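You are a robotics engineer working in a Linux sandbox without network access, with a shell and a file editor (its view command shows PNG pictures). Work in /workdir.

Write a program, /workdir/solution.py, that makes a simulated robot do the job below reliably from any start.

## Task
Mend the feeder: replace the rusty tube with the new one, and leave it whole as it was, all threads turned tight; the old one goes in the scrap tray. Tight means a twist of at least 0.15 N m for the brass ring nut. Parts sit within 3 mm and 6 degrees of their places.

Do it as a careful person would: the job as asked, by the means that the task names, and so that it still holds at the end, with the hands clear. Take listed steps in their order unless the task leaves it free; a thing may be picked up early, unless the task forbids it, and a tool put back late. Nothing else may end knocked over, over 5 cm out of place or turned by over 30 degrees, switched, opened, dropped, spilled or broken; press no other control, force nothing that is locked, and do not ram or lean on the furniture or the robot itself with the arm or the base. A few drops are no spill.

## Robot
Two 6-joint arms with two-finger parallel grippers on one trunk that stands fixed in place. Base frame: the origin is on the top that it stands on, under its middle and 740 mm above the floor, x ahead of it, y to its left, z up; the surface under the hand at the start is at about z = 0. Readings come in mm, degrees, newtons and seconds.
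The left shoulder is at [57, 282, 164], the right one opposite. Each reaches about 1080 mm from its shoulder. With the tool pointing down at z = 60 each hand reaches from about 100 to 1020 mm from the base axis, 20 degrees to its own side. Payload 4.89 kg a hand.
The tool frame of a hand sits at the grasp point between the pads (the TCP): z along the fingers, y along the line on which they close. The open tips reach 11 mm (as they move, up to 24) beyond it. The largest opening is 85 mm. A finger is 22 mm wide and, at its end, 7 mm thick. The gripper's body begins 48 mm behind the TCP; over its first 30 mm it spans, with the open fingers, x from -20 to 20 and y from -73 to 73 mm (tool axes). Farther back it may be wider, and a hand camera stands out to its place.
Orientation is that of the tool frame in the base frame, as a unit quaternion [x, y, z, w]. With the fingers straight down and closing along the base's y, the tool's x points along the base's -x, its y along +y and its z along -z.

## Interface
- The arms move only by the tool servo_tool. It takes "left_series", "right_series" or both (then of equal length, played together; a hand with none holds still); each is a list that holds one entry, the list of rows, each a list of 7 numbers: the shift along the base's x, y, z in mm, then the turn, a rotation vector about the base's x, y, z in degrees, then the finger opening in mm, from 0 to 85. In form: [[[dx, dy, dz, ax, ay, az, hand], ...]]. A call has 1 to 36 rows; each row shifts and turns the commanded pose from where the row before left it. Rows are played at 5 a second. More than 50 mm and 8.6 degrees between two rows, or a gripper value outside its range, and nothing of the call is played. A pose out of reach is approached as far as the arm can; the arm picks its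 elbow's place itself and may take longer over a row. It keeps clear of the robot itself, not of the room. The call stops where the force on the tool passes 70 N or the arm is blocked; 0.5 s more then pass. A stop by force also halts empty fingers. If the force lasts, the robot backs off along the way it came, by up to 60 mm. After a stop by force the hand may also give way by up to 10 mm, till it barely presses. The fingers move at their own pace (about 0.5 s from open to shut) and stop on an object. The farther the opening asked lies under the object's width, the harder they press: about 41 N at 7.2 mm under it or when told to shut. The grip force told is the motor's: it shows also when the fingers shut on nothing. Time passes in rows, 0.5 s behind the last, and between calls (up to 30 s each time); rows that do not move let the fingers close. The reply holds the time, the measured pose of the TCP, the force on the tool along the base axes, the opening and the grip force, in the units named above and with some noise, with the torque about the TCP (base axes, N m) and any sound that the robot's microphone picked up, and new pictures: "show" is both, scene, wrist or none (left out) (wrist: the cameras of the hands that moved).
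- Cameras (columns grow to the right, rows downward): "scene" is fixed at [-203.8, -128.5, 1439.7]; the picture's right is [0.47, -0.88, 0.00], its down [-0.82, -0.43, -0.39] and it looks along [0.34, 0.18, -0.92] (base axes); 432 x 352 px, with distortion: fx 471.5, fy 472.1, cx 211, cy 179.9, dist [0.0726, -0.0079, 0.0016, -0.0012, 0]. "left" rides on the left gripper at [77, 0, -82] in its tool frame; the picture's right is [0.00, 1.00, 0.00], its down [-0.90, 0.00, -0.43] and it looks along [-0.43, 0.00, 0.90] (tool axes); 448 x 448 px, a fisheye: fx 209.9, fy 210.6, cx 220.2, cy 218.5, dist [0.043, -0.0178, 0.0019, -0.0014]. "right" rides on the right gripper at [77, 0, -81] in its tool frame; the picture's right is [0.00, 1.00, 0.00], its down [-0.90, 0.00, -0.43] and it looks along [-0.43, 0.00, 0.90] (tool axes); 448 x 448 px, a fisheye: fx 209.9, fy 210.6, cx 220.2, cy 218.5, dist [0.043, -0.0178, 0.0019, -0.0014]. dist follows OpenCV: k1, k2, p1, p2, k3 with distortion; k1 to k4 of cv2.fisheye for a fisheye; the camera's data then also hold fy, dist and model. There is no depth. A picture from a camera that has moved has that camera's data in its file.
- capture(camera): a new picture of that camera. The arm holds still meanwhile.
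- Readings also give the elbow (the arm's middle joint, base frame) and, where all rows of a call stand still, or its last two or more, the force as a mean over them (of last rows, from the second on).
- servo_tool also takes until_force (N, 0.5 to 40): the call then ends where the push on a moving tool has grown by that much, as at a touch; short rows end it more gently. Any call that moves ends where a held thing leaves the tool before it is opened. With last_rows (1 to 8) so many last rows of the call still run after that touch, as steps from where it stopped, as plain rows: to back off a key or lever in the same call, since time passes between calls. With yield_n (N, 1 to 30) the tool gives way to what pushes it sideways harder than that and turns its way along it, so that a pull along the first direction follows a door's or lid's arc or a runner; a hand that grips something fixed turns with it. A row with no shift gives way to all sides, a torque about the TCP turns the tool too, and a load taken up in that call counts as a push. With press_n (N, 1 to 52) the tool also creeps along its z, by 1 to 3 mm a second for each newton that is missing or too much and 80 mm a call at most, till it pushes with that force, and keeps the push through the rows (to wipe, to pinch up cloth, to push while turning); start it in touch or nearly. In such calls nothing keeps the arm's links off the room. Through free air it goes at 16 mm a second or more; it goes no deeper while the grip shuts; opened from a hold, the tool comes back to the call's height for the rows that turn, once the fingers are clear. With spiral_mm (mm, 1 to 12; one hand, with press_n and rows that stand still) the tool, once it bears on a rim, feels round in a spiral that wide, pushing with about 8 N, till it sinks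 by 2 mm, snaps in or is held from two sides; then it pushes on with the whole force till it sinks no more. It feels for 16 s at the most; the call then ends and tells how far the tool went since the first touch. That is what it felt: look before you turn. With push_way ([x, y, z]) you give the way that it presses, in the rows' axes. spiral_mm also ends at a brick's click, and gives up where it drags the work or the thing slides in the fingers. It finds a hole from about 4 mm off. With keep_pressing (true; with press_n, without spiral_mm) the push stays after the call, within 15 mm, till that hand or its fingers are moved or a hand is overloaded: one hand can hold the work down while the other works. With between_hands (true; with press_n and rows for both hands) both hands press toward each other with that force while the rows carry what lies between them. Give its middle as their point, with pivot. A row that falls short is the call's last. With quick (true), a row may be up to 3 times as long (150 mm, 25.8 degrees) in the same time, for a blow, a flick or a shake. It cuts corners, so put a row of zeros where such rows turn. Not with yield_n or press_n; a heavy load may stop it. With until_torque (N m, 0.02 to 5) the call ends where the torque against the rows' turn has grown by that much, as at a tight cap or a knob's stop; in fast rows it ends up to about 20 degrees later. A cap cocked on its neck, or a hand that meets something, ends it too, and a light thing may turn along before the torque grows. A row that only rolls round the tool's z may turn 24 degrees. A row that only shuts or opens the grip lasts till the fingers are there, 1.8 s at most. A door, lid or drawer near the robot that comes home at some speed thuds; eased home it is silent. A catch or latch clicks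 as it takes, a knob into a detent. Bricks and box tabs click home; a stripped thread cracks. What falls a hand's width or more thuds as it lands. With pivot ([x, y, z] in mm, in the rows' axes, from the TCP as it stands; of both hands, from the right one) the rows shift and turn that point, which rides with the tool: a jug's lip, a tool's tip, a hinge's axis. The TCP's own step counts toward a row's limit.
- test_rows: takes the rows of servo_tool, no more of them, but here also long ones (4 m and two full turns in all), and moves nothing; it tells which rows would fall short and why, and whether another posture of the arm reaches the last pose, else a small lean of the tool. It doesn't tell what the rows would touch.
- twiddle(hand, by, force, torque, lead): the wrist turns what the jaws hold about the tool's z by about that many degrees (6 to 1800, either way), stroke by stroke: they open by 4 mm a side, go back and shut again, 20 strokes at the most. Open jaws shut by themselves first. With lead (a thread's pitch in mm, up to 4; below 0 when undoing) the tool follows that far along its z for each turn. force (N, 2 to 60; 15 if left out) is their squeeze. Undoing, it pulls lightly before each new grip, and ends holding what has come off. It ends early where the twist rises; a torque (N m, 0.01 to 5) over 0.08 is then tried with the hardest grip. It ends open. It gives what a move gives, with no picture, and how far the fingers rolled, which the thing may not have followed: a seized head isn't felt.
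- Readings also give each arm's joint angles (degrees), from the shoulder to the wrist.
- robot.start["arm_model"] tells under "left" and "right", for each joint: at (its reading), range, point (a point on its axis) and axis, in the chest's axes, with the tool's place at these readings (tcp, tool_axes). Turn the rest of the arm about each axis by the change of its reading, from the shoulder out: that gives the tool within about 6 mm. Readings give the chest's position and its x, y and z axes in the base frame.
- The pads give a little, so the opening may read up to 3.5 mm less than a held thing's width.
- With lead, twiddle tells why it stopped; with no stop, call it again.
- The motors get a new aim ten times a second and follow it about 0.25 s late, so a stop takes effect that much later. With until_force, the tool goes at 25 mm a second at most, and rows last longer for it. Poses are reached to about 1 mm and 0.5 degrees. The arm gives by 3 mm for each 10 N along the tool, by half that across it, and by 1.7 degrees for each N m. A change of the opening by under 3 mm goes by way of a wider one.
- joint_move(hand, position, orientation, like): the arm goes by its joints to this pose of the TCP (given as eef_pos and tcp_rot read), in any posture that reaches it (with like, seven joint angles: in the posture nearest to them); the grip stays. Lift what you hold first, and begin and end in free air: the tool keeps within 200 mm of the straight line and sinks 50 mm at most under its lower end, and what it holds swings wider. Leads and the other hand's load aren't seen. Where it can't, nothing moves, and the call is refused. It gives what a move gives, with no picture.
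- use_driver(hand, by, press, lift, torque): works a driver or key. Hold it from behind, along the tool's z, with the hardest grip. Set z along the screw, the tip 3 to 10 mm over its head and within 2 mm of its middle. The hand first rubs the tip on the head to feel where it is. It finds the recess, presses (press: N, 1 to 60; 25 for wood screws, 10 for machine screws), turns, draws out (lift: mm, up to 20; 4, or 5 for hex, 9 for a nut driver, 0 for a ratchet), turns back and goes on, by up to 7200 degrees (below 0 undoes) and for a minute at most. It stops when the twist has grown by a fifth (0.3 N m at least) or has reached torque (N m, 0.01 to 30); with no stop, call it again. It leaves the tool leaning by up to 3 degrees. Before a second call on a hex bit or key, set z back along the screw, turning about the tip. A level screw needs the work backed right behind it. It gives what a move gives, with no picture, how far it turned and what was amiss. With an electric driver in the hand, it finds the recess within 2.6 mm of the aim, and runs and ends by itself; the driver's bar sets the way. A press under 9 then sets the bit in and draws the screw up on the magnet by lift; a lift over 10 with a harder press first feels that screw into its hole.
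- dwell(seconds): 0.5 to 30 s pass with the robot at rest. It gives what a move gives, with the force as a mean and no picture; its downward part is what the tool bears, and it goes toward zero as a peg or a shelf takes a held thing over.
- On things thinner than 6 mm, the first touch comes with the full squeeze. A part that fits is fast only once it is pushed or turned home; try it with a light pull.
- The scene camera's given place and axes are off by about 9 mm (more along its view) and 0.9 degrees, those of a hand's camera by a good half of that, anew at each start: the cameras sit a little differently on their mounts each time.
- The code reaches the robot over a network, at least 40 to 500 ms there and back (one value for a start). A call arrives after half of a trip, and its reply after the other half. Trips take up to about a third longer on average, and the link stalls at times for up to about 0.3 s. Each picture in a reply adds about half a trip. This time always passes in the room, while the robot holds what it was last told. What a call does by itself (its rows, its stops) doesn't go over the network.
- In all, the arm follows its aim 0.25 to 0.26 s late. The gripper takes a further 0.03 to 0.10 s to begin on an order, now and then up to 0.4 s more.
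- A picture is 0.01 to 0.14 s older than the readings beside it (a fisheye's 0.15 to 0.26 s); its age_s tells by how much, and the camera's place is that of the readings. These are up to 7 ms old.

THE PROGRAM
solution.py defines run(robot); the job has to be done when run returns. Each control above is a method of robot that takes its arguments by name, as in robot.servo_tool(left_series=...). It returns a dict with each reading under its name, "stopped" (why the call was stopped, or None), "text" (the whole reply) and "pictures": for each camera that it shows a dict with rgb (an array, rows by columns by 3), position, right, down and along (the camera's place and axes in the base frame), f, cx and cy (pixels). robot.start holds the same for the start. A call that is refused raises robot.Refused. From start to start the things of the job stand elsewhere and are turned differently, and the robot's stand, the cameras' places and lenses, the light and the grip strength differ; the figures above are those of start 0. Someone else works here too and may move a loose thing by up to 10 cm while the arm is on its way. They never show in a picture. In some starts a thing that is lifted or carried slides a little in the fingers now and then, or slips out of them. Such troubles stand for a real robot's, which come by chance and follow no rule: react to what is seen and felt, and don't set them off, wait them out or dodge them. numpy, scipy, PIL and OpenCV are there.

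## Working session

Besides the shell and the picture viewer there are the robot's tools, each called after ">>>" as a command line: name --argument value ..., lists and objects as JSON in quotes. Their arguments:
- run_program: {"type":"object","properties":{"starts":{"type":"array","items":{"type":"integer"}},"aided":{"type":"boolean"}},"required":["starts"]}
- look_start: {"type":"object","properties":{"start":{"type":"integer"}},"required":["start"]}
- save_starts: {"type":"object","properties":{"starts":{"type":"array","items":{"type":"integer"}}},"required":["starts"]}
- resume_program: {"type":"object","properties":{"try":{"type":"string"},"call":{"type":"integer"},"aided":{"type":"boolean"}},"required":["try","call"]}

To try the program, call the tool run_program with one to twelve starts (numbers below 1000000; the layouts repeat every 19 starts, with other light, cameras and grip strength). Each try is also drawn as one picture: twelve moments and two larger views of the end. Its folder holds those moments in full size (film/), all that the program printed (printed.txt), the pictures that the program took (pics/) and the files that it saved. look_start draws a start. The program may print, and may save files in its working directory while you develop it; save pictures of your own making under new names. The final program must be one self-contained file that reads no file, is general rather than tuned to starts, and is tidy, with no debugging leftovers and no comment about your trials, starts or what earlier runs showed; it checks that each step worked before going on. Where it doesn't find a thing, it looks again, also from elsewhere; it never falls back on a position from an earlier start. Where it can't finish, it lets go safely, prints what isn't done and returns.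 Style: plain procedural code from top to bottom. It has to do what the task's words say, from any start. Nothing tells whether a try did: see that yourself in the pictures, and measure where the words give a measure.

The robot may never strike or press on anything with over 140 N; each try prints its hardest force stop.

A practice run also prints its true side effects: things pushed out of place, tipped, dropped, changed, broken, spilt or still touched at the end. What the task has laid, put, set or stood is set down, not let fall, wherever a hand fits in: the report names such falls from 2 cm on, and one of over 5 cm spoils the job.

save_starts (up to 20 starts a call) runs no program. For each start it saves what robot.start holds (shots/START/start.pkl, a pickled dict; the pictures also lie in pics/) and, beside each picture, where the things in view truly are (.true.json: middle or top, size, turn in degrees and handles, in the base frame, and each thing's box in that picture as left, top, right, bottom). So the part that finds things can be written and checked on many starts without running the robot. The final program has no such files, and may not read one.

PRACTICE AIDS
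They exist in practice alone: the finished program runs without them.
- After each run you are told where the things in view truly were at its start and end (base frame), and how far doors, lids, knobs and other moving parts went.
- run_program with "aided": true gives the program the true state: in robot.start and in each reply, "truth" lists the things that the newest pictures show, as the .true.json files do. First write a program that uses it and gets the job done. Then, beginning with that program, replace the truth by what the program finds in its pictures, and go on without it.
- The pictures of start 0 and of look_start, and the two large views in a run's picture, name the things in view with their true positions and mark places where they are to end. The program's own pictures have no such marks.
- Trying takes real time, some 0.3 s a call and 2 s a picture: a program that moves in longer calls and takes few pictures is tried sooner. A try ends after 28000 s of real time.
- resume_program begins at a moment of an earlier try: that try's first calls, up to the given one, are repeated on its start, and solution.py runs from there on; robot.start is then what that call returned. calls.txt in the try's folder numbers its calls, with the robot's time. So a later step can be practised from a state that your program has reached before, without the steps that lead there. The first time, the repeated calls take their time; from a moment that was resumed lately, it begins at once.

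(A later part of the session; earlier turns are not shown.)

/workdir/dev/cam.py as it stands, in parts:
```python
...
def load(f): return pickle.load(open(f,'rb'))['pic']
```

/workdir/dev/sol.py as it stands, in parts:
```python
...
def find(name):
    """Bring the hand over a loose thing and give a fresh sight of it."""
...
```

```bash
cd /workdir && python3 -c "
import pickle
d=pickle.load(open('shots/0/start.pkl','rb'))
import json
print(json.dumps(d['arm_model'])[:2500])
"; grep -h "test" runs/011_start9/log.txt runs/011_start4/log.txt | cut -c1-230 | awk 'NR%5==1' | head -12; grep -v refine runs/011_start11/log.txt | tail -25 | cut -c1-230
```

```text
{"left": {"at": [1.44, -7.35, 0.0, 88.11, 80.75, 89.99, 1.44], "range": [[-170.0, 170.0], [-95.0, 112.0], [0.0, 0.0], [2.0, 164.0], [-66.0, 273.0], [-170.0, 170.0], [-175.0, 175.0]], "point": [[60.0, 420.0, 0.0], [56.5, 282.0, 0.0], [56.5, 282.0, 0.0], [5.5, 414.4, 421.5], [392.3, 404.6, 484.5], [389.1, 277.7, 484.5], [489.0, 275.1, 384.5]], "axis": [[0.0, 0.0, -1.0], [0.0252, 0.9997, 0.0], [0.0, 0.0, 0.0], [0.0252, 0.9997, 0.0], [-0.0252, -0.9997, 0.0], [0.9997, -0.0252, -0.0001], [0.0001, 0.0001, 1.0]], "slides": [false, false, false, false, false, false, false], "tcp": [489.0, 275.1, 242.4], "tool_axes": [[-1.0, 0.0, 0.0001], [0.0, 1.0, -0.0001], [-0.0001, -0.0001, -1.0]]}, "right": {"at": [10.33, 0.75, 0.0, 85.18, 85.94, 90.0, 10.33], "range": [[-170.0, 170.0], [-95.0, 112.0], [0.0, 0.0], [2.0, 164.0], [-66.0, 273.0], [-170.0, 170.0], [-175.0, 175.0]], "point": [[60.0, -420.0, 0.0], [35.3, -284.2, 0.0], [35.3, -284.2, 0.0], [64.2, -412.1, 425.0], [448.9, -342.0, 452.8], [426.1, -217.1, 452.8], [524.5, -199.1, 352.8]], "axis": [[0.0, 0.0, 1.0], [-0.1793, 0.9838, 0.0], [0.0, 0.0, 0.0], [-0.1793, 0.9838, 0.0], [0.1793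, -0.9838, 0.0], [-0.9838, -0.1793, -0.0002], [0.0002, 0.0001, -1.0]], "slides": [false, false, false, false, false, false, false], "tcp": [524.6, -199.1, 210.8], "tool_axes": [[-1.0, 0.0, -0.0002], [0.0, 1.0, 0.0001], [0.0002, 0.0001, -1.0]]}}
 339 c193   test left hand would fall short: row 2, 3 (row 2: the arm would meet the other arm; short by 18.0 mm and 0.0 degrees; no clear posture reaches the last pos | p (434.6 -99 85.8) y90 F (0.1 -0.1 0) T -0.02 g 80.6
 349 c202   test left hand would fall short: row 3 (row 3: the arm would meet the other arm; short by 126.0 mm and 0.0 degrees; no clear posture reaches the last pose  | p (328.8 98.8 400.5) y90 F (-0.3 0.3 0.5) T 0.01 g 80.6
 357 c210   test left hand would fall short: row 3 (row 3: the arm would meet the other arm; short by 127.0 mm and 0.0 degrees; no clear posture reaches the last pose  | p (330.5 -179.1 399.7) y90 F (0.1 0.2 -0.5) T -0.01 g 80.6
 365 c218   test left hand would fall short: row 3 (row 3: the arm would meet the other arm; short by 117.0 mm and 0.0 degrees; no clear posture reaches the last pose  | p (450.3 0.3 399.6) y90 F (-0.1 0.7 0.2) T 0.03 g 80.6
 246 c185   test left hand would fall short: row 2, 3 (row 2: the arm would meet the other arm; short by 21.0 mm and 0.0 degrees; no clear posture reaches the last pos | p (385.4 1.3 86.2) y90 F (-0.3 -0.1 -0.6) T -0.02 g 79.8
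 251 c194   test left hand would fall short: row 2, 3 (row 2: the arm would meet the other arm; short by 21.0 mm and 0.0 degrees; no clear posture reaches the last pos | p (329.6 100.3 398.7) y90 F (-0.6 0.4 0.3) T 0.05 g 79.8
 256 c203   test left hand would fall short: row 2, 3 (row 2: the arm would meet the other arm; short by 24.0 mm and 0.0 degrees; no clear posture reaches the last pos | p (330.5 -180.2 399.2) y90 F (-0.5 0.4 -0.3) T -0.02 g 79.8
 260 c211   test left hand would fall short: row 2, 3 (row 2: the arm would meet the other arm; short by 17.0 mm and 0.0 degrees; no clear posture reaches the last pos | p (450 -1.3 400.4) y90 F (-0.1 0.2 -0.1) T -0.04 g 79.8
 312 c212 scan (view12 tray (340 0) 360 None) -> <0.62 (280 -299.7 16) h92 u1.0> | p (451.4 -1.7 400) y90 F (0.6 0.2 -0.1) T 0.01 g 79.9
 312 c213   test left hand would fall short: row 3 (row 3: the arm would meet the other arm; short by 118.0 mm and 0.0 degrees; no clear posture reaches the last pose  | p (451.4 -1.7 400) y90 F (0.6 0.2 -0.1) T 0.01 g 79.9
 312 c214   test left hand would fall short: row 3 (row 3: the arm would meet the other arm; short by 118.0 mm and 0.0 degrees; no clear posture reaches the last pose  | p (451.4 -1.7 400) y90 F (0.6 0.2 -0.1) T 0.01 g 79.9
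 312 c215   test left hand would fall short: row 3 (row 3: the arm would meet the other arm; short by 118.0 mm and 0.0 degrees; no clear posture reaches the last pose  | p (451.4 -1.7 400) y90 F (0.6 0.2 -0.1) T 0.01 g 79.9
 312 c216   test left hand would fall short: row 2, 3 (row 2: the arm would meet the other arm; short by 4.0 mm and 1.0 degrees; no clear posture reaches the last pose | p (451.4 -1.7 400) y90 F (0.6 0.2 -0.1) T 0.01 g 79.9
 312 c217   test left hand would fall short: row 2, 3 (row 2: the arm would meet the other arm; short by 45.0 mm and 10.0 degrees; no clear posture reaches the last po | p (451.4 -1.7 400) y90 F (0.6 0.2 -0.1) T 0.01 g 79.9
 318 c220 scan (view13 tray (340 280) 360 None) -> <0.44 (125.5 94.7 -0) h-12 u1.0> | p (329.9 281.7 399.1) y90 F (-0.7 -0.2 -0.6) T -0.03 g 79.9
 325 c225 scan (view14 tray (125.5 94.7 24) 130) -> <0.45 (130.4 82.5 0) h14 u1.0> | p (126.7 95.1 260.5) y90 F (-0.3 -0.1 -0.1) T 0.01 g 79.9
 325 c225 find (tray) -> <0.45 (130.4 82.5 0) h14 u1.0> | p (126.7 95.1 260.5) y90 F (-0.3 -0.1 -0.1) T 0.01 g 79.9
 330 c229 look_at_feeder () -> view15 | p (273.4 -130.2 230) y90 F (0.6 0.9 0) T 0.02 g 79.9
 330 c229 on_feeder (view15 old tube) -> True | p (273.4 -130.2 230) y90 F (0.6 0.9 0) T 0.02 g 79.9
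 334 c232 lower (148 4 5) -> False | p (275.5 -129.7 147.7) y90 F (0.1 0.9 0.2) T -0.01 g 79.9
 342 c239 close_on (old tube 55 123.8) -> True | p (274.7 -129.9 148.2) y90 F (-0.7 -0.1 -0.1) T 0.03 g 55.0
 352 c245 lower (147.8 3 5) -> True | p (131.1 83.8 169.9) y90 F (0.3 0 -0.1) T 0 g 54.4
 352 c245 put_down ((130.4 82.5 0)) -> False | p (131.1 83.8 169.9) y90 F (0.3 0 -0.1) T 0 g 54.4
 358 c249 scan (view16 old tube (340 100) 360 None) -> <0.47 (470 -181.7 40) h123 u0.0> | p (330.1 98.5 400.8) y90 F (0.2 0.6 -0.6) T 0.05 g 54.4
 365 c254 scan (view17 old tube (439 -133.9 40) 130) -> <0.39 (494.3 -262 40) h113 u0.0> | p (440.5 -133.2 259.4) y90 F (-0.2 -0.1 -0.6) T 0 g 54.4
 372 c260 scan (view18 old tube (472.1 -209.5 40) 130) -> <0.44 (424.5 -310.2 40) h3 u0.0> | p (471.6 -208.9 259.1) y90 F (-0.2 0 -0.6) T 0.02 g 54.4
 374 c263   !! None ['left hand out of reach, approached as far as the arm can: row 3 (row 3: joint 3 at its end (1 is at the shoulder); short by 22.0 mm and 0.0 degrees)'] | p (469.9 -209 331.5) y90 F (1 -0.4 0.1) T 0 g 54.4
 376 c264   !! None ['left hand out of reach, approached as far as the arm can: row 1 (row 1: joint 3 at its end (1 is at the shoulder); short by 23.0 mm and 0.0 degrees)'] | p (478.9 -284.7 330.2) y90 F (0.6 -0.6 -0.5) T -0.02 g 
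 377 c264 find (old tube) RAISED Stuck('the hand cannot get to [ 481. -307.  332.]') | p (478.5 -285.6 330.2) y90 F (0.1 -0.7 1) T -0.02 g 54.4
 379 c265 weight () -> 1.2 | p (478.5 -285.6 330.4) y90 F (0.1 0.1 -1.1) T -0.02 g 54.4
 388 c271 lower (143.8 3 5) -> False | p (396 145.5 143.2) y90 F (-0.7 -1.1 -0.2) T 0.01 g 54.4
 391 c272 lower (120.8 2.5 2) -> True | p (395.1 146 126) y90 F (-0.2 0.8 0.6) T 0.01 g 54.4
 394 c274 put_down ((394.5 149.6)) -> True | p (396.2 146 180) y90 F (-0.2 -0.5 -0.3) T -0.02 g 80.7
```

View /workdir/runs/011_start11/film.png

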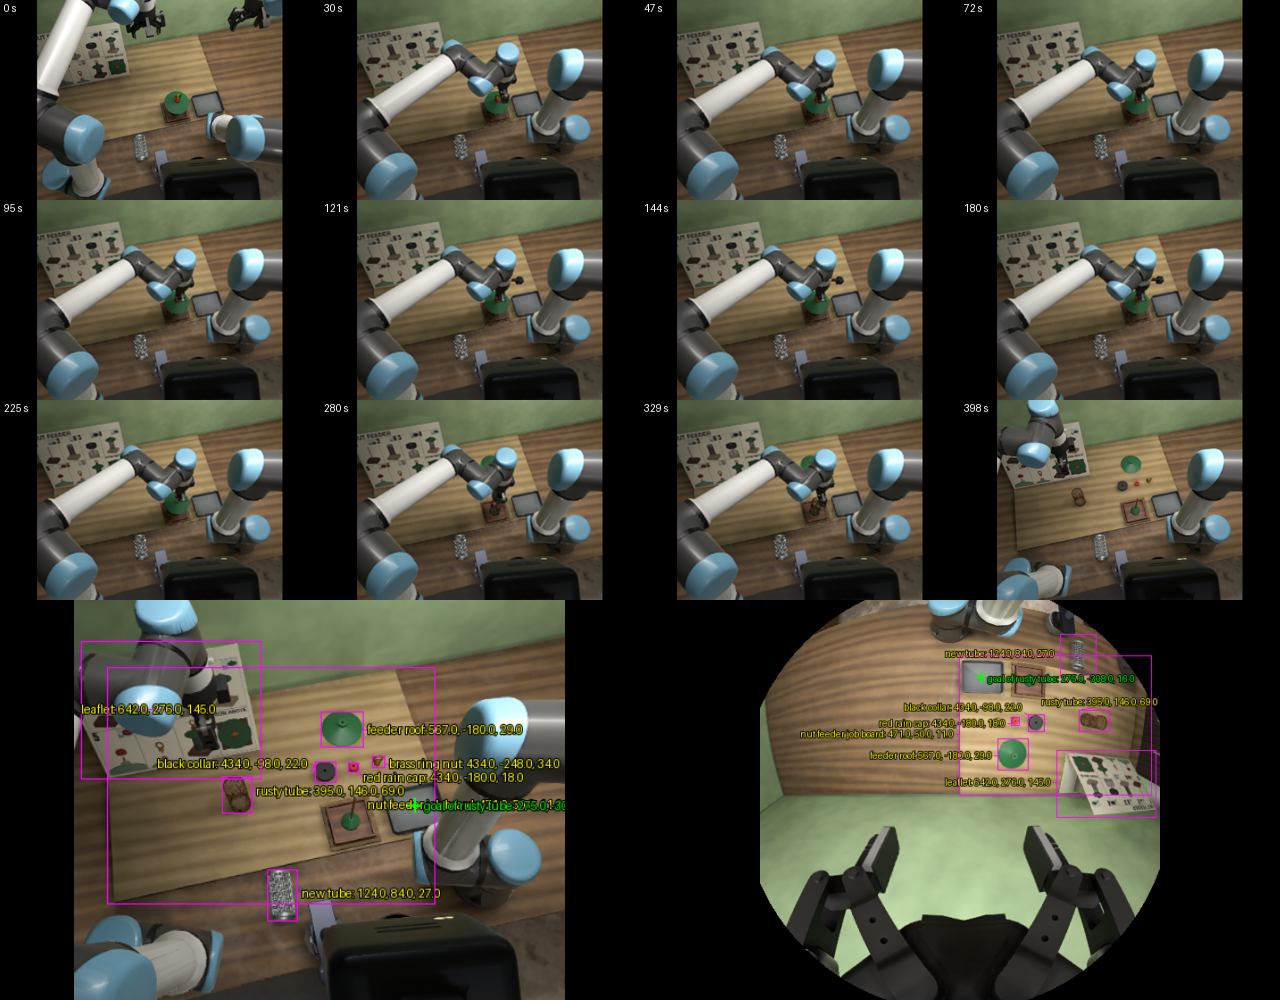

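```bash
cd /workdir && cat > solution.py <<'EOF'
import numpy as np
def run(robot):
    s=robot.start
    R=np.array(s['right_eef_pos']); L=np.array(s['left_eef_pos'])
    cands=[((400,-230,900),-90),((300,-250,950),-90),((300,-250,1050),-135),((200,-270,1100),-170),((350,-150,950),-90),((200,-200,950),-90)]
    for p,ay in cands:
        right=[list(np.round(np.array(p)-R,1))+[0,ay,0,85]]+[[0,0,0,0,0,0,85]]*3
        r=robot.test_rows(right_series=[[list(map(float,x)) for x in right]])
        print('CAND',p,ay,r['text'][:200])
        out=[]
        for t in [(275,-308),(225,-208),(200,-308),(275,-380),(200,-380),(350,-340),(150,-250),(100,-150),(434,-330)]:
            res=''
            for h in (90,):
                left=[[0,0,0,0,0,h-180,80],[t[0]-L[0],t[1]-L[1],335-L[2],0,0,0,80],[0,0,-200,0,0,0,80],[0,0,-100,0,0,0,80]]
                r=robot.test_rows(left_series=[[[round(float(v),1) for v in x] for x in left]],right_series=[[list(map(float,x)) for x in right]])
                tx=r['text']
                res+= 'ok' if 'fall short' not in tx else tx[tx.find('fall short')+11:][:90]
            print('   ',t,res)
EOF
```

```text
(no output)
```

>>> run_program --starts '[9]' --aided true

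```text
start 9: the program ran to its end; ended at 31 s after 60 calls; force stops 0; side effects: none; picture: runs/012_start9/film.png
truly, at the start (base frame, mm): new tube middle [231.0, 111.0, 69.0], turned 123.0 degrees; feeder roof middle [275.0, -130.0, 155.0], turned -90.0 degrees; red rain cap middle [275.0, -130.0, 178.0], turned -90.0 degrees; brass ring nut middle [275.0, -130.0, 206.0], turned -90.0 degrees; rusty tube middle [275.0, -130.0, 81.0], turned -90.0 degrees; scrap tray top [275.0, -308.0, 16.0], turned -90.0 degrees; nut feeder job board middle [471.0, 50.0, 11.0], turned -90.0 degrees
truly, at the end (base frame, mm): new tube middle [231.0, 111.0, 69.0], turned 123.0 degrees; feeder roof middle [275.0, -130.0, 155.0], turned -90.0 degrees; red rain cap middle [275.0, -130.0, 178.0], turned -90.0 degrees; brass ring nut middle [275.0, -130.0, 206.0], turned -90.0 degrees; rusty tube middle [275.0, -130.0, 81.0], turned -90.0 degrees; scrap tray top [275.0, -308.0, 16.0], turned -90.0 degrees; nut feeder job board middle [471.0, 50.0, 11.0], turned -90.0 degrees
arm can't take that pose from this posture; short by 514.0 mm and 121.0 degrees; another posture of the arm reaches the last pose)
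    (275, -308)  row 3, 4 (row 3: the arm would meet the other arm; short by 127.0 mm and 0.0 degrees; ano
    (225, -208)  row 3, 4 (row 3: the arm would meet the other arm; short by 160.0 mm and 0.0 degrees; ano
    (200, -308)  row 3, 4 (row 3: the arm would meet the other arm; short by 154.0 mm and 0.0 degrees; no 
    (275, -380)  row 2, 3 (row 2: the arm would meet the other arm; short by 57.0 mm and 0.0 degrees; anot
    (200, -380)  row 2, 3, 4 (row 2: the arm would meet the other arm; short by 80.0 mm and 0.0 degrees; n
    (350, -340)  row 2, 3, 4 (row 2: the arm would meet the other arm; short by 61.0 mm and 0.0 degrees; a
    (150, -250)  row 2, 3, 4 (row 2: the arm would meet the other arm; short by 65.0 mm and 0.0 degrees; n
    (100, -150)  row 2, 3, 4 (row 2: the arm would meet the other arm; short by 163.0 mm and 0.0 degrees; 
    (434, -330)  row 2, 3, 4 (row 2: the arm would meet the other arm; short by 60.0 mm and 0.0 degrees; a
CAND (350, -150, 950) -90 every row is in reach
    (275, -308) ok
    (225, -208) ok
    (200, -308) ok
    (275, -380)  row 2 (row 2: joint 3 at its end (1 is at the shoulder); short by 21.0 mm and 0.0 degrees
    (200, -380)  row 3, 4 (row 3: the arm would meet the other arm; short by 19.0 mm and 0.0 degrees; no c
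    (350, -340) ok
    (150, -250) ok
    (100, -150) ok
    (434, -330)  row 2 (row 2: joint 3 at its end (1 is at the shoulder); short by 34.0 mm and 0.0 degrees
CAND (200, -200, 950) -90 every row is in reach
    (275, -308)  row 3, 4 (row 3: the arm would meet the other arm; short by 38.0 mm and 0.0 degrees; anot
    (225, -208)  row 3, 4 (row 3: the arm would meet the other arm; short by 56.0 mm and 0.0 degrees; anot
    (200, -308)  row 3, 4 (row 3: the arm would meet the other arm; short by 136.0 mm and 0.0 degrees; no 
    (275, -380)  row 2 (row 2: joint 3 at its end (1 is at the shoulder); short by 19.0 mm and 0.0 degrees
    (200, -380)  row 3, 4 (row 3: the arm would meet the other arm; short by 87.0 mm and 0.0 degrees; no c
    (350, -340) ok
    (150, -250)  row 3, 4 (row 3: the arm would meet the other arm; short by 154.0 mm and 0.0 degrees; no 
    (100, -150)  row 3, 4 (row 3: the arm would meet the other arm; short by 14.0 mm and 0.0 degrees; anot
    (434, -330)  row 2 (row 2: joint 3 at its end (1 is at the shoulder); short by 35.0 mm and 0.0 degrees
```

```bash
cd /workdir && cut -c1-170 runs/012_start9/printed.txt | head -42
```

```text
CAND (400, -230, 900) -90 every row is in reach
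    (275, -308) ok
    (225, -208) ok
    (200, -308) ok
    (275, -380)  row 2 (row 2: joint 3 at its end (1 is at the shoulder); short by 21.0 mm and 0.0 degrees
    (200, -380)  row 3, 4 (row 3: the arm would meet the other arm; short by 39.0 mm and 0.0 degrees; no c
    (350, -340) ok
    (150, -250)  row 3, 4 (row 3: the arm would meet the other arm; short by 19.0 mm and 0.0 degrees; no c
    (100, -150) ok
    (434, -330)  row 2 (row 2: joint 3 at its end (1 is at the shoulder); short by 33.0 mm and 0.0 degrees
CAND (300, -250, 950) -90 every row is in reach
    (275, -308)  row 3, 4 (row 3: the arm would meet the other arm; short by 67.0 mm and 0.0 degrees; anot
    (225, -208)  row 3, 4 (row 3: the arm would meet the other arm; short by 66.0 mm and 0.0 degrees; anot
    (200, -308)  row 3, 4 (row 3: the arm would meet the other arm; short by 151.0 mm and 0.0 degrees; no 
    (275, -380)  row 2, 3, 4 (row 2: joint 3 at its end (1 is at the shoulder); short by 21.0 mm and 0.0 d
    (200, -380)  row 3, 4 (row 3: the arm would meet the other arm; short by 96.0 mm and 0.0 degrees; no c
    (350, -340) ok
    (150, -250)  row 3, 4 (row 3: the arm would meet the other arm; short by 196.0 mm and 0.0 degrees; no 
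    (100, -150)  row 2, 3, 4 (row 2: the arm would meet the other arm; short by 4.0 mm and 0.0 degrees; an
    (434, -330)  row 2 (row 2: joint 3 at its end (1 is at the shoulder); short by 34.0 mm and 0.0 degrees
CAND (300, -250, 1050) -135 right hand would fall short: row 1, 2, 3, 4 (row 1: the arm can't take that pose from this posture; short by 372.0 mm and 77.0 degrees; anothe
    (275, -308)  row 3 (row 3: the arm would meet the other arm; short by 78.0 mm and 0.0 degrees; another
    (225, -208)  row 3, 4 (row 3: the arm would meet the other arm; short by 61.0 mm and 0.0 degrees; anot
    (200, -308)  row 3 (row 3: the arm would meet the other arm; short by 151.0 mm and 0.0 degrees; no cle
    (275, -380)  row 2 (row 2: joint 3 at its end (1 is at the shoulder); short by 21.0 mm and 0.0 degrees
    (200, -380)  row 3, 4 (row 3: the arm would meet the other arm; short by 42.0 mm and 0.0 degrees; no c
    (350, -340)  row 1, 2, 3 (row 1: the arm can't take that pose from this posture; short by 372.0 mm and
    (150, -250)  row 3, 4 (row 3: the arm would meet the other arm; short by 192.0 mm and 0.0 degrees; no 
    (100, -150)  row 2, 3, 4 (row 2: the arm would meet the other arm; short by 74.0 mm and 0.0 degrees; a
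    (434, -330)  row 2 (row 2: joint 3 at its end (1 is at the shoulder); short by 33.0 mm and 0.0 degrees
CAND (200, -270, 1100) -170 right hand would fall short: row 1, 2, 3, 4 (row 1: the arm can't take that pose from this posture; short by 514.0 mm and 121.0 degrees; anoth
    (275, -308)  row 3, 4 (row 3: the arm would meet the other arm; short by 127.0 mm and 0.0 degrees; ano
    (225, -208)  row 3, 4 (row 3: the arm would meet the other arm; short by 160.0 mm and 0.0 degrees; ano
    (200, -308)  row 3, 4 (row 3: the arm would meet the other arm; short by 154.0 mm and 0.0 degrees; no 
    (275, -380)  row 2, 3 (row 2: the arm would meet the other arm; short by 57.0 mm and 0.0 degrees; anot
    (200, -380)  row 2, 3, 4 (row 2: the arm would meet the other arm; short by 80.0 mm and 0.0 degrees; n
    (350, -340)  row 2, 3, 4 (row 2: the arm would meet the other arm; short by 61.0 mm and 0.0 degrees; a
    (150, -250)  row 2, 3, 4 (row 2: the arm would meet the other arm; short by 65.0 mm and 0.0 degrees; n
    (100, -150)  row 2, 3, 4 (row 2: the arm would meet the other arm; short by 163.0 mm and 0.0 degrees; 
    (434, -330)  row 2, 3, 4 (row 2: the arm would meet the other arm; short by 60.0 mm and 0.0 degrees; a
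CAND (350, -150, 950) -90 every row is in reach
    (275, -308) ok
```

```bash
cd /workdir && for s in 5 6 7 8; do echo == $s; grep -v "refine\|  test" runs/011_start$s/log.txt | grep -B4 -A8 -m1 '!!' | cut -c1-250; done
```

```text
== 5
 289 c206 find (new tube) -> <0.60 (241.9 333.8 12) h0 u1.0> | p (242.2 335.7 259.1) y90 F (0.3 0.5 0) T 0.02 g 80.7
 298 c216 lower (137 4 5) -> False | p (242.4 332.9 135.8) y50 F (0.4 0.5 0.3) T -0.01 g 80.7
 304 c222 close_on (new tube 56 123.9) -> True | p (241.1 334.1 136.2) y50 F (-0.6 0.6 0.1) T 0.01 g 55.2
 304 c222 pick_up (new tube) -> None | p (241.1 334.1 136.2) y50 F (-0.6 0.6 0.1) T 0.01 g 55.2
 306 c224   !! stopped in row 6 (left hand): the held thing left the tool; the commanded pose is now the measured one ['heard: thud'] | p (242.7 333.8 333.2) y50 F (1.3 0.9 -1.2) T 0 g 54.9
 312 c228 look_at_feeder () -> view15 | p (223.8 68.2 228.7) y90 F (-0.1 -0.6 -1) T -0.02 g 0.1
 312 c228 on_feeder (view15 new tube) -> False | p (223.8 68.2 228.7) y90 F (-0.1 -0.6 -1) T -0.02 g 0.1
 317 c233 scan (view16 new tube (340 100) 360 None) -> <0.73 (512 180.3 40) h114 u0.0> | p (329.6 101.6 400.2) y90 F (0.5 -0.9 -0.3) T -0.02 g 0.1
 324 c239 scan (view17 new tube (488.3 232.2 40) 130) -> <0.74 (510.6 180.4 40) h114 u0.0> | p (487.7 232.1 258.8) y90 F (0.3 0.4 0.3) T -0.01 g 0.1
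 324 c239 find (new tube) -> <0.74 (510.6 180.4 40) h114 u0.0> | p (487.7 232.1 258.8) y90 F (0.3 0.4 0.3) T -0.01 g 0.1
 335 c247 close_on (new tube 56 60) -> False | p (490.3 233.1 86.5) y114 F (0.6 1.7 26.1) T -0.01 g 25.4
 340 c250 take_lying (new tube <0.74 (510.6 180.4 40) h114 u0.0> 114.5 0 0) -> False | p (487.6 231.6 110) y114 F (0.1 -0.5 0.2) T 0.02 g 85.3
 344 c255 scan (view18 new tube (487 232.2 40) 130) -> <0.72 (522.2 185.1 40) h116 u0.0> | p (488.5 232.6 260.7) y90 F (0.2 -0.3 0.1) T 0.01 g 85.3
== 6
 253 c196 look_at_feeder () -> view11 | p (225.4 21 230.2) y90 F (-0.1 -0.4 0) T -0.02 g 80.5
 253 c196 on_feeder (view11 old tube) -> True | p (225.4 21 230.2) y90 F (-0.1 -0.4 0) T -0.02 g 80.5
 256 c199 lower (148 4 5) -> False | p (225.1 19.7 149.5) y90 F (0.1 -0.4 -0.3) T 0.01 g 80.5
 263 c206 close_on (old tube 55 125.8) -> True | p (224.7 20.6 150.3) y90 F (0.1 0.5 0.4) T -0.02 g 54.3
 266 c209   !! stopped in row 5 (left hand): the held thing left the tool; the commanded pose is now the measured one ['heard: thud'] | p (222.9 21.9 334.4) y90 F (0.4 1 -0.5) T 0 g 54.3
 268 c209 put_down ((224.9 -155.9 16)) RAISED Slipped() | p (224.2 -157.5 334) y90 F (1.4 0 -0.2) T -0.01 g 0.1
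 270 c213 scan (view12 tray (224.9 -155.9 40) 130) -> <0.89 (225.3 -155.8 16) h90 u1.0> | p (226.3 -158.8 260.5) y90 F (0.3 -0.2 -0.2) T 0.02 g 0.1
 270 c213 find (tray) -> <0.89 (225.3 -155.8 16) h90 u1.0> | p (226.3 -158.8 260.5) y90 F (0.3 -0.2 -0.2) T 0.02 g 0.1
 274 c217 look_at_feeder () -> view13 | p (225.6 22.4 230.6) y90 F (0.5 0.7 0.2) T 0 g 0.1
 274 c217 on_feeder (view13 old tube) -> False | p (225.6 22.4 230.6) y90 F (0.5 0.7 0.2) T 0 g 0.1
 278 c221 scan (view14 old tube (340 100) 360 None) -> <0.27 (90.4 -125.6 28) h126 u0.0> | p (329.2 99.3 401.9) y90 F (0 -0.4 -0.5) T 0.01 g 0.1
 284 c224 scan (view15 old tube (340 -180) 360 None) -> <0.24 (89.9 -77.6 0) h0 u1.0> | p (329 -179.7 401.1) y90 F (0 0 -0.4) T -0.01 g 0.1
 288 c228 scan (view16 old tube (340 0) 360 None) -> <0.26 (29.4 -84.9 28) h44 u0.0> | p (449.3 0.9 399.9) y90 F (0.9 0 0.5) T 0.03 g 0.1
== 7
 161 c106 weight () -> 3 | p (224.6 19.8 233.4) y270 F (-0.3 0.2 -3) T -0.01 g 6.0
 166 c110 close_on (nut 6 40.8) -> True | p (224.4 19.7 230) y90 F (1.3 0.1 0.9) T 0.01 g 6.3
 171 c113 weight () -> 0.8 | p (224.3 19.7 234.2) y270 F (0 -0.1 -0.8) T -0.03 g 6.3
 174 c115 weight () -> 0.6 | p (224.1 19.7 238.3) y270 F (-0.1 0.4 -0.6) T 0.03 g 6.3
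 175 c119   !! None ['heard: thud'] | p (224 20 249.7) y270 F (-0.7 -1.2 0.8) T -0.01 g 6.3
 180 c119 put_down ((384.5 -100.3)) RAISED Slipped() | p (385.4 -100.8 249.9) y90 F (0.2 0.9 0.8) T -0.01 g 0.0
== 8
 284 c197 look_at_feeder () -> view11 | p (226.3 71.3 229.8) y90 F (0.1 -0.4 0.8) T 0.01 g 79.8
 284 c197 on_feeder (view11 old tube) -> True | p (226.3 71.3 229.8) y90 F (0.1 -0.4 0.8) T 0.01 g 79.8
 288 c200 lower (148 4 5) -> False | p (225.2 71.2 149.6) y90 F (0.3 -0.7 1.1) T -0.01 g 79.8
 290 c201 close_on (old tube 55 125.6) -> True | p (225.1 71.6 149.6) y90 F (-0.5 0.4 0.7) T 0.01 g 54.8
 290 c202   !! stopped in row 8 (left hand): the held thing left the tool; the commanded pose is now the measured one [] | p (225.1 71.6 149.6) y90 F (-0.5 0.4 0.7) T 0.01 g 54.8
 296 c207 scan (view12 tray (225.3 -106.5 40) 130) -> <0.91 (225.2 -106.4 16) h90 u1.0> | p (225.2 -106.2 261.3) y90 F (-0.5 0.5 0.2) T -0.02 g 0.0
 296 c207 find (tray) -> <0.91 (225.2 -106.4 16) h90 u1.0> | p (225.2 -106.2 261.3) y90 F (-0.5 0.5 0.2) T -0.02 g 0.0
 300 c211 look_at_feeder () -> view13 | p (225.7 70.3 229.7) y90 F (-0.3 0.7 0.8) T 0 g 0.0
 300 c211 on_feeder (view13 old tube) -> False | p (225.7 70.3 229.7) y90 F (-0.3 0.7 0.8) T 0 g 0.0
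 305 c215 scan (view14 old tube (340 100) 360 None) -> <0.29 (127.7 40.8 40) h-3 u0.0> | p (329.7 100.1 399.3) y90 F (-0.1 0.1 0.3) T -0.02 g 0.0
 310 c218 scan (view15 old tube (340 -180) 360 None) -> <0.12 (350.5 -62.1 12) h0 u1.0> | p (332.2 -178.1 398.3) y90 F (-0.2 0.3 0.7) T 0 g 0.0
 315 c222 scan (view16 old tube (340 0) 360 None) -> <0.22 (223 22.5 40) h143 u0.0> | p (450.4 0.3 399.7) y90 F (-0.5 0 -0.7) T -0.02 g 0.0
 320 c225 scan (view17 old tube (340 280) 360 None) -> <0.35 (184.6 -59.5 40) h66 u0.0> | p (329.9 279.5 399.7) y90 F (0.2 -0.1 0.5) T 0 g 0.0
```

```bash
cd /workdir && for s in 1 2 3 4 5 6 7 8 9 10 11 12; do echo "== $s"; grep -E "close_on|lower|put_down|!!" runs/011_start$s/log.txt | python3 -c "
import sys,re
L=sys.stdin.read().split('\n'); out=[]
name=None
for i,l in enumerate(L):
    m=re.search(r'close_on \((.*) ([\d.]+) ([\d.]+)\) -> True.* g ([\d.]+)',l)
    if m: name=m.group(1); d=float(m.group(3)); g=m.group(4)
    m=re.search(r'lower \(([\d.]+) 2.5 2\) -> (\w+) \| p \(\S+ \S+ (\S+)\).* g ([\d.]+)',l)
    if m: out.append('%s d%.1f %+.1f g%s>%s'%(name,d,float(m.group(3))-float(m.group(1))-15,g,m.group(4)))
    m=re.search(r'lower \(([\d.]+) 4 2\) -> (\w+) \| p \(\S+ \S+ (\S+)\).* g ([\d.]+)',l)
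    if m: out.append('ON %s d%.1f %+.1f g%s>%s'%(name,d,float(m.group(3))-float(m.group(1))-8,g,m.group(4)))
    if '!!' in l: out.append('!!'+l[:10])
print(' | '.join(out))
"; done; grep -l "thud\|left the tool" runs/0*/printed.txt runs/0*/calls.txt 2>/dev/null; head -5 runs/011_start8/calls.txt | cut -c1-200
```

```text
== 1
nut d40.6 -0.7 g5.8>5.8 | cap d24.1 +0.1 g26.4>26.4 | roof d49.4 +0.5 g24.8>24.8 | collar d27.8 +0.6 g58.0>58.0 | old tube d122.1 +0.5 g54.3>54.3 | ON new tube d124.1 +0.5 g56.0>56.0 | ON collar d27.6 -0.5 g58.0>57.9 | ON roof d49.8 +0.2 g24.6>24.6 | ON cap d25.4 -1.3 g26.4>26.4 | !! 662 c448 
== 2
nut d41.0 -0.1 g6.0>6.0 | cap d24.9 -0.1 g26.4>26.4 | roof d49.1 +0.1 g24.8>24.8 | collar d28.0 +0.6 g58.1>58.1
== 3
nut d40.6 -0.4 g6.2>6.2 | cap d26.8 +0.1 g26.4>26.4 | roof d49.3 +0.3 g24.6>24.6 | collar d26.4 +0.0 g58.0>58.0 | old tube d124.6 +0.5 g54.4>54.4 | ON new tube d125.5 +0.6 g55.4>55.4 | ON collar d28.3 +0.2 g58.2>58.2 | ON roof d50.1 +0.2 g24.7>24.7 | ON cap d25.6 +0.1 g26.3>26.3 | !! 695 c444 
== 4
nut d39.8 +0.0 g5.9>5.9 | cap d25.4 +0.1 g26.3>26.3 | roof d50.3 +0.2 g25.1>25.1 | collar d28.4 +0.2 g57.9>57.9
== 5
nut d39.3 +0.6 g5.9>5.9 | cap d24.9 -0.8 g26.2>26.2 | roof d49.2 +0.3 g24.4>24.4 | collar d27.7 +0.3 g58.1>58.1 | old tube d126.1 +0.4 g55.0>55.0 | !! 306 c224  | new tube d60.0 +17.0 g54.7>54.7 | new tube d60.0 +3.1 g55.0>55.0 | ON new tube d126.6 +12.7 g55.0>55.0 | new tube d126.6 +4.3 g55.0>54.5 | ON new tube d122.1 +14.6 g54.6>54.6 | new tube d122.1 +0.5 g54.6>54.6 | ON new tube d125.9 +13.7 g54.4>54.4 | new tube d125.9 +0.1 g54.4>54.4 | ON new tube d126.3 +14.8 g54.4>54.4 | new tube d126.3 +0.5 g54.4>54.4
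== 6
nut d38.8 +2.1 g6.0>6.0 | cap d24.1 +0.0 g26.6>26.6 | roof d47.7 +1.2 g24.8>24.8 | collar d28.9 -1.6 g58.1>57.7 | !! 266 c209 
== 7
!! 175 c119 
== 8
nut d40.4 +0.0 g6.0>6.0 | cap d26.1 -2.1 g26.8>26.3 | roof d49.9 +0.1 g24.8>24.8 | collar d28.1 +0.2 g58.2>58.2 | !! 290 c202 
== 9
nut d40.2 +0.1 g6.1>6.1 | cap d24.8 +0.3 g26.2>26.2 | roof d50.2 +0.6 g24.9>24.9 | collar d28.0 +0.4 g58.2>58.2
== 10
nut d39.0 -0.2 g5.8>5.8 | cap d24.6 +0.4 g26.5>26.5 | roof d49.4 +0.5 g24.8>24.8 | collar d28.3 +0.2 g58.1>58.1 | old tube d123.7 +0.4 g54.5>54.5 | ON new tube d124.2 +0.5 g54.9>54.9 | ON collar d29.4 -0.1 g57.8>57.8 | ON roof d50.0 +0.4 g25.1>25.1 | ON cap d24.9 +0.2 g26.3>26.3 | !! 595 c445 
== 11
nut d40.5 +0.9 g5.9>5.9 | cap d24.6 +0.2 g26.2>26.2 | roof d50.0 +0.5 g24.7>24.7 | collar d28.1 +0.7 g57.9>57.9 | !! 374 c263  | !! 376 c264  | old tube d123.8 -9.8 g55.0>54.4
== 12
nut d39.1 +1.1 g6.1>6.1 | cap d26.3 -0.0 g26.1>26.1 | roof d48.9 +0.1 g25.0>25.0 | collar d28.1 -1.0 g57.9>57.9 | old tube d126.3 +0.3 g54.7>54.7 | ON new tube d124.7 +0.2 g55.0>55.0 | ON collar d27.7 +0.1 g57.9>57.9 | ON roof d51.1 +0.1 g24.6>24.6 | ON cap d26.7 +0.1 g26.2>26.2 | !! 770 c515 
runs/011_start5/printed.txt
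runs/011_start6/printed.txt
runs/011_start7/printed.txt
runs/011_start8/printed.txt
1 2.8 s servo_tool
2 3.8 s servo_tool
3 6.9 s servo_tool
4 7.8 s servo_tool
5 8.0 s capture
```

View /workdir/runs/011_start8/film.png

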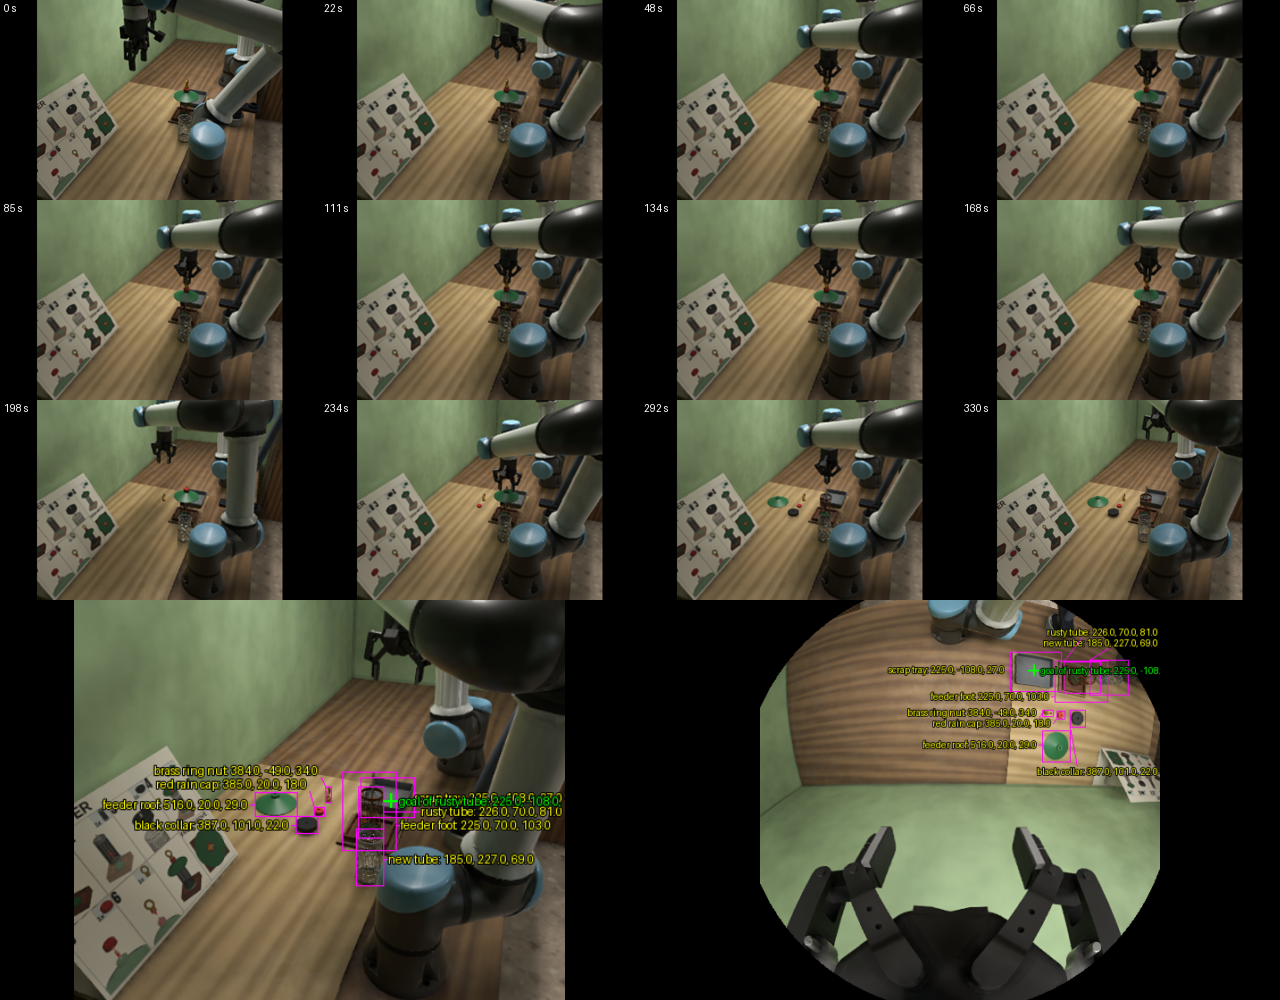

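```bash
cd /workdir/dev && cat > moved.py <<'EOF'
import pickle,glob,sys,numpy as np
for d in sys.argv[1:]:
    last={}; out=[]
    for f in sorted(glob.glob(d+'/v*.pkl')):
        D=pickle.load(open(f,'rb'))
        for t in D['truth'] or []:
            p=np.array(t.get('middle',t.get('top')))
            n=t['name']
            if n in last and np.linalg.norm(p-last[n])>6 and (n in('scrap tray','leaflet','new tube','feeder foot') or (abs(p[2]-last[n][2])<3 and p[2]<75)): out.append('%s %s %s>%s'%(f[-7:-4],n[-8:],last[n].astype(int).tolist(),p.astype(int).tolist()))
            last[n]=p
    print(d[-10:],'; '.join(out))
EOF
python3 moved.py ../runs/011_start{1,2,3,4,5,6,7,8,9,10,11,12}; python3 -c "
import pickle
D=pickle.load(open('../runs/011_start5/v025.pkl','rb'))
for t in D['truth']: print(t)
"; grep -v "refine\|  test" ../runs/011_start5/log.txt | sed -n '/^ 344/,/^ 470/p' | cut -c1-190
```

```text
{'name': 'new tube', 'centre': [336.0, 347.0, 69.0], 'size': [56.0, 55.0, 114.0], 'yaw': -90.0, 'tilt': 0, 'foot_top_z': [12.0, 126.0]}
{'name': 'black collar', 'centre': [386.0, 98.0, 22.0], 'size': [58.0, 58.0, 19.0], 'yaw': -91.0, 'tilt': 0, 'foot_top_z': [12.0, 31.0]}
{'name': 'feeder roof', 'centre': [514.0, 19.0, 29.0], 'size': [120.0, 117.0, 34.0], 'yaw': -89.0, 'tilt': 0, 'foot_top_z': [12.0, 46.0]}
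{'name': 'red rain cap', 'centre': [385.0, 20.0, 18.0], 'size': [28.0, 27.0, 12.0], 'yaw': -90.0, 'tilt': 0, 'foot_top_z': [12.0, 24.0]}
{'name': 'brass ring nut', 'centre': [385.0, -51.0, 34.0], 'size': [36.0, 18.0, 45.0], 'yaw': 90.0, 'tilt': 0, 'foot_top_z': [12.0, 57.0]}
{'name': 'rusty tube', 'centre': [225.0, -104.0, 73.0], 'size': [56.0, 55.0, 114.0], 'yaw': -90.0, 'tilt': 0, 'foot_top_z': [16.0, 130.0]}
{'name': 'scrap tray', 'top': [225.0, -108.0, 16.0], 'size': [144.0, 114.0], 'yaw': -90.0}
{'name': 'nut feeder job board', 'centre': [421.0, 250.0, 11.0], 'size': [880.0, 540.0, 21.0], 'yaw': -90.0, 'tilt': 0, 'foot_top_z': [0.0, 21.0]}
{'name': 'leaflet', 'centre': [599.0, 480.0, 145.0], 'size': [420.0, 193.0, 265.0], 'yaw': -89.0, 'tilt': 0, 'foot_top_z': [12.0, 277.0]}
{'name': 'feeder foot', 'centre': [225.0, 70.0, 103.0], 'size': [110.0, 110.0, 181.0], 'yaw': -90.0, 'tilt': 0, 'foot_top_z': [12.0, 193.0]}
 344 c255 scan (view18 new tube (487 232.2 40) 130) -> <0.72 (522.2 185.1 40) h116 u0.0> | p (488.5 232.6 260.7) y90 F (0.2 -0.3 0.1) T 0.01 g 85.3
 344 c255 find (new tube) -> <0.72 (522.2 185.1 40) h116 u0.0> | p (488.5 232.6 260.7) y90 F (0.2 -0.3 0.1) T 0.01 g 85.3
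 354 c262 close_on (new tube 56 60) -> False | p (499.9 235.3 90.7) y117 F (-1.1 2.9 32.8) T 0 g 6.8
 358 c265 take_lying (new tube <0.72 (522.2 185.1 40) h116 u0.0> 116.5 0 0) -> False | p (496.8 236.9 110.9) y116 F (0.3 0.2 0.2) T 0 g 85.3
 362 c270 scan (view19 new tube (496.7 236.1 40) 130) -> <0.81 (514.6 181.8 40) h117 u0.0> | p (496.7 238.7 260) y90 F (-0.1 -1.1 1.2) T 0.01 g 85.3
 362 c270 find (new tube) -> <0.81 (514.6 181.8 40) h117 u0.0> | p (496.7 238.7 260) y90 F (-0.1 -1.1 1.2) T 0.01 g 85.3
 372 c277 close_on (new tube 56 60) -> True | p (490 233 61.9) y117 F (0.7 0.2 -0.4) T 0.01 g 54.7
 372 c277 take_lying (new tube <0.81 (514.6 181.8 40) h117 u0.0> 117 0 0) -> True | p (490 233 61.9) y117 F (0.7 0.2 -0.4) T 0.01 g 54.7
 380 c281 lower (30 2.5 2) -> True | p (343.4 362.2 62) y90 F (0.6 -0.9 0.2) T 0.02 g 54.7
 384 c286 scan (view20 new tube (344.4 358.2 40) 130) -> <0.77 (331.7 304.2 40) h90 u0.0> | p (345.7 356.5 256.2) y90 F (0.7 0.6 0) T 0.01 g 85.2
 384 c286 find (new tube) -> <0.77 (331.7 304.2 40) h90 u0.0> | p (345.7 356.5 256.2) y90 F (0.7 0.6 0) T 0.01 g 85.2
 396 c293 close_on (new tube 56 60) -> True | p (332.3 329.4 43.6) y90 F (0.9 0 -0.3) T 0.03 g 55.0
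 396 c293 take_lying (new tube <0.77 (331.7 304.2 40) h90 u0.0> 90 -45 -30) -> True | p (332.3 329.4 43.6) y90 F (0.9 0 -0.3) T 0.03 g 55.0
 407 c296 lower (84 2.5 2) -> True | p (331.8 329.4 102.1) y90 F (0.4 0.7 0.9) T 0 g 55.0
 414 c303 scan (view21 new tube (331.8 329.4 69) 130) -> <0.62 (331.3 325.2 12) h0 u1.0> | p (334.6 328.3 260.4) y90 F (1.2 0.8 0.5) T 0.01 g 84.6
 414 c303 find (new tube) -> <0.62 (331.3 325.2 12) h0 u1.0> | p (334.6 328.3 260.4) y90 F (1.2 0.8 0.5) T 0.01 g 84.6
 422 c311 lower (137 4 5) -> False | p (334.3 326.3 137.3) y90 F (-0.3 0.2 0.6) T 0.03 g 80.1
 425 c313 close_on (new tube 56 126.6) -> True | p (331.3 324.9 138.8) y90 F (-1.2 0.8 2.9) T 0.03 g 55.0
 425 c313 pick_up (new tube) -> None | p (331.3 324.9 138.8) y90 F (-1.2 0.8 2.9) T 0.03 g 55.0
 436 c320 lower (158.6 4 5) -> True | p (216.1 69.1 164.1) y90 F (0.5 -0.6 0.7) T 0.01 g 55.0
 438 c321 lower (142.6 4 2) -> True | p (216.4 68.9 163.3) y90 F (-0.4 0.1 0.7) T 0.01 g 55.0
 447 c327 lower (146.6 3 5) -> False | p (336.3 347.5 146.5) y90 F (-0.9 1 -0.6) T 0 g 54.5
 448 c328 lower (123.6 2.5 2) -> True | p (336.5 347.2 142.9) y90 F (-0.3 -0.1 0.6) T -0.04 g 54.5
 450 c330 put_down ((334.4 348.2)) -> True | p (336.8 346.5 182.2) y90 F (-0.1 0.5 0) T 0.03 g 80.7
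 453 c334 scan (view23 new tube (334.4 348.2 69) 130) -> <0.60 (336.5 347.1 12) h0 u1.0> | p (335.2 350.6 261.7) y90 F (0.5 -0.4 0.3) T 0.01 g 80.7
 453 c334 find (new tube) -> <0.60 (336.5 347.1 12) h0 u1.0> | p (335.2 350.6 261.7) y90 F (0.5 -0.4 0.3) T 0.01 g 80.7
 460 c342 lower (137 4 5) -> False | p (335.6 347.5 134.3) y90 F (-0.9 -0.2 1) T 0.03 g 80.7
 463 c345 close_on (new tube 56 122.1) -> True | p (336.1 346.7 134.7) y90 F (0.7 -0.5 -0.3) T 0.03 g 54.6
 463 c345 pick_up (new tube) -> None | p (336.1 346.7 134.7) y90 F (0.7 -0.5 -0.3) T 0.03 g 54.6
 473 c350 lower (154.1 4 5) -> True | p (215.9 66 160.3) y90 F (0.3 0.1 -0.7) T 0.03 g 54.6
 474 c351 lower (138.1 4 2) -> True | p (215.5 65.6 160.7) y90 F (1.9 1.4 0.1) T 0 g 54.6
 484 c357 lower (142.1 3 5) -> False | p (334.5 345.6 140.8) y90 F (-0.5 0 0) T 0.01 g 54.6
 485 c358 lower (119.1 2.5 2) -> True | p (335.3 345.1 134.6) y90 F (1 0.2 1) T -0.01 g 54.6
 488 c360 put_down ((334.4 348.2)) -> True | p (337.2 346 178.2) y90 F (0.4 -0.1 0.6) T -0.01 g 80.6
 490 c364 scan (view25 new tube (334.4 348.2 69) 130) -> <0.63 (335.7 346.3 12) h0 u1.0> | p (333.6 346 260.4) y90 F (-0.6 0.1 0.4) T -0.05 g 80.6
 490 c364 find (new tube) -> <0.63 (335.7 346.3 12) h0 u1.0> | p (333.6 346 260.4) y90 F (-0.6 0.1 0.4) T -0.05 g 80.6
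 497 c372 lower (137 4 5) -> False | p (335.1 347.2 136.8) y90 F (-1.6 0.3 -0.3) T -0.01 g 80.6
 500 c374 close_on (new tube 56 125.9) -> True | p (335.4 346.1 138.1) y90 F (0.1 -0.4 0) T 0.03 g 54.4
 500 c374 pick_up (new tube) -> None | p (335.4 346.1 138.1) y90 F (0.1 -0.4 0) T 0.03 g 54.4
 512 c382 lower (157.9 4 5) -> True | p (216.1 69.1 164.4) y90 F (0.9 0.3 1) T 0.02 g 54.4
 514 c383 lower (141.9 4 2) -> True | p (215.5 69.4 163.6) y90 F (1.2 -0.2 0.3) T 0 g 54.4
 523 c389 lower (145.9 3 5) -> False | p (333.2 347.2 144.2) y90 F (0.1 0.7 0.3) T 0.01 g 54.4
 524 c390 lower (122.9 2.5 2) -> True | p (335.5 347.3 138) y90 F (-1 0.6 0.6) T -0.05 g 54.4
 527 c392 put_down ((334.4 348.2)) -> True | p (333.6 347.4 183.8) y90 F (0 0 0.5) T 0.01 g 80.9
 529 c396 scan (view27 new tube (334.4 348.2 69) 130) -> <0.60 (335.6 348.3 12) h0 u1.0> | p (336.4 350.6 257.5) y90 F (0.8 -0.7 -0.4) T 0.01 g 80.9
 529 c396 find (new tube) -> <0.60 (335.6 348.3 12) h0 u1.0> | p (336.4 350.6 257.5) y90 F (0.8 -0.7 -0.4) T 0.01 g 80.9
 536 c404 lower (137 4 5) -> False | p (334.3 345.4 138.3) y90 F (-0.3 0.1 0.5) T 0.03 g 80.9
 543 c410 close_on (new tube 56 126.3) -> True | p (335.3 347.8 138.7) y90 F (-0.1 -0.2 0.4) T -0.01 g 54.4
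 543 c410 pick_up (new tube) -> None | p (335.3 347.8 138.7) y90 F (-0.1 -0.2 0.4) T -0.01 g 54.4
 553 c416 lower (158.3 4 5) -> True | p (215.3 68 165.4) y90 F (1.5 -0.2 0.8) T 0.01 g 54.4
 554 c417 lower (142.3 4 2) -> True | p (214.8 68.5 165.1) y90 F (0.4 -0.9 -0.2) T -0.02 g 54.4
 564 c423 lower (146.3 3 5) -> False | p (333.3 345.5 145.6) y90 F (-0.6 0.2 -0.5) T -0.03 g 54.4
 566 c424 lower (123.3 2.5 2) -> True | p (333.6 346.6 138.8) y90 F (-0.3 0 0.2) T 0.02 g 54.4
 568 c426 put_down ((334.4 348.2)) -> True | p (332.4 346.4 183.6) y90 F (0.4 0 0.4) T -0.03 g 80.8Traceback (most recent call last):
  File "/workdir/dev/moved.py", line 9, in <module>
    if n in last and np.linalg.norm(p-last[n])>6 and (n in('scrap tray','leaflet','new tube','feeder foot') or (abs(p[2]-last[n][2])<3 and p[2]<75)): out.append('%s %s %s>%s'%(f[-7:-4],n[-8:],last[n].astype(int).tolist(),p.astype(int).tolist()))
                                    ~^~~~~~~~
TypeError: unsupported operand type(s) for -: 'NoneType' and 'NoneType'
```

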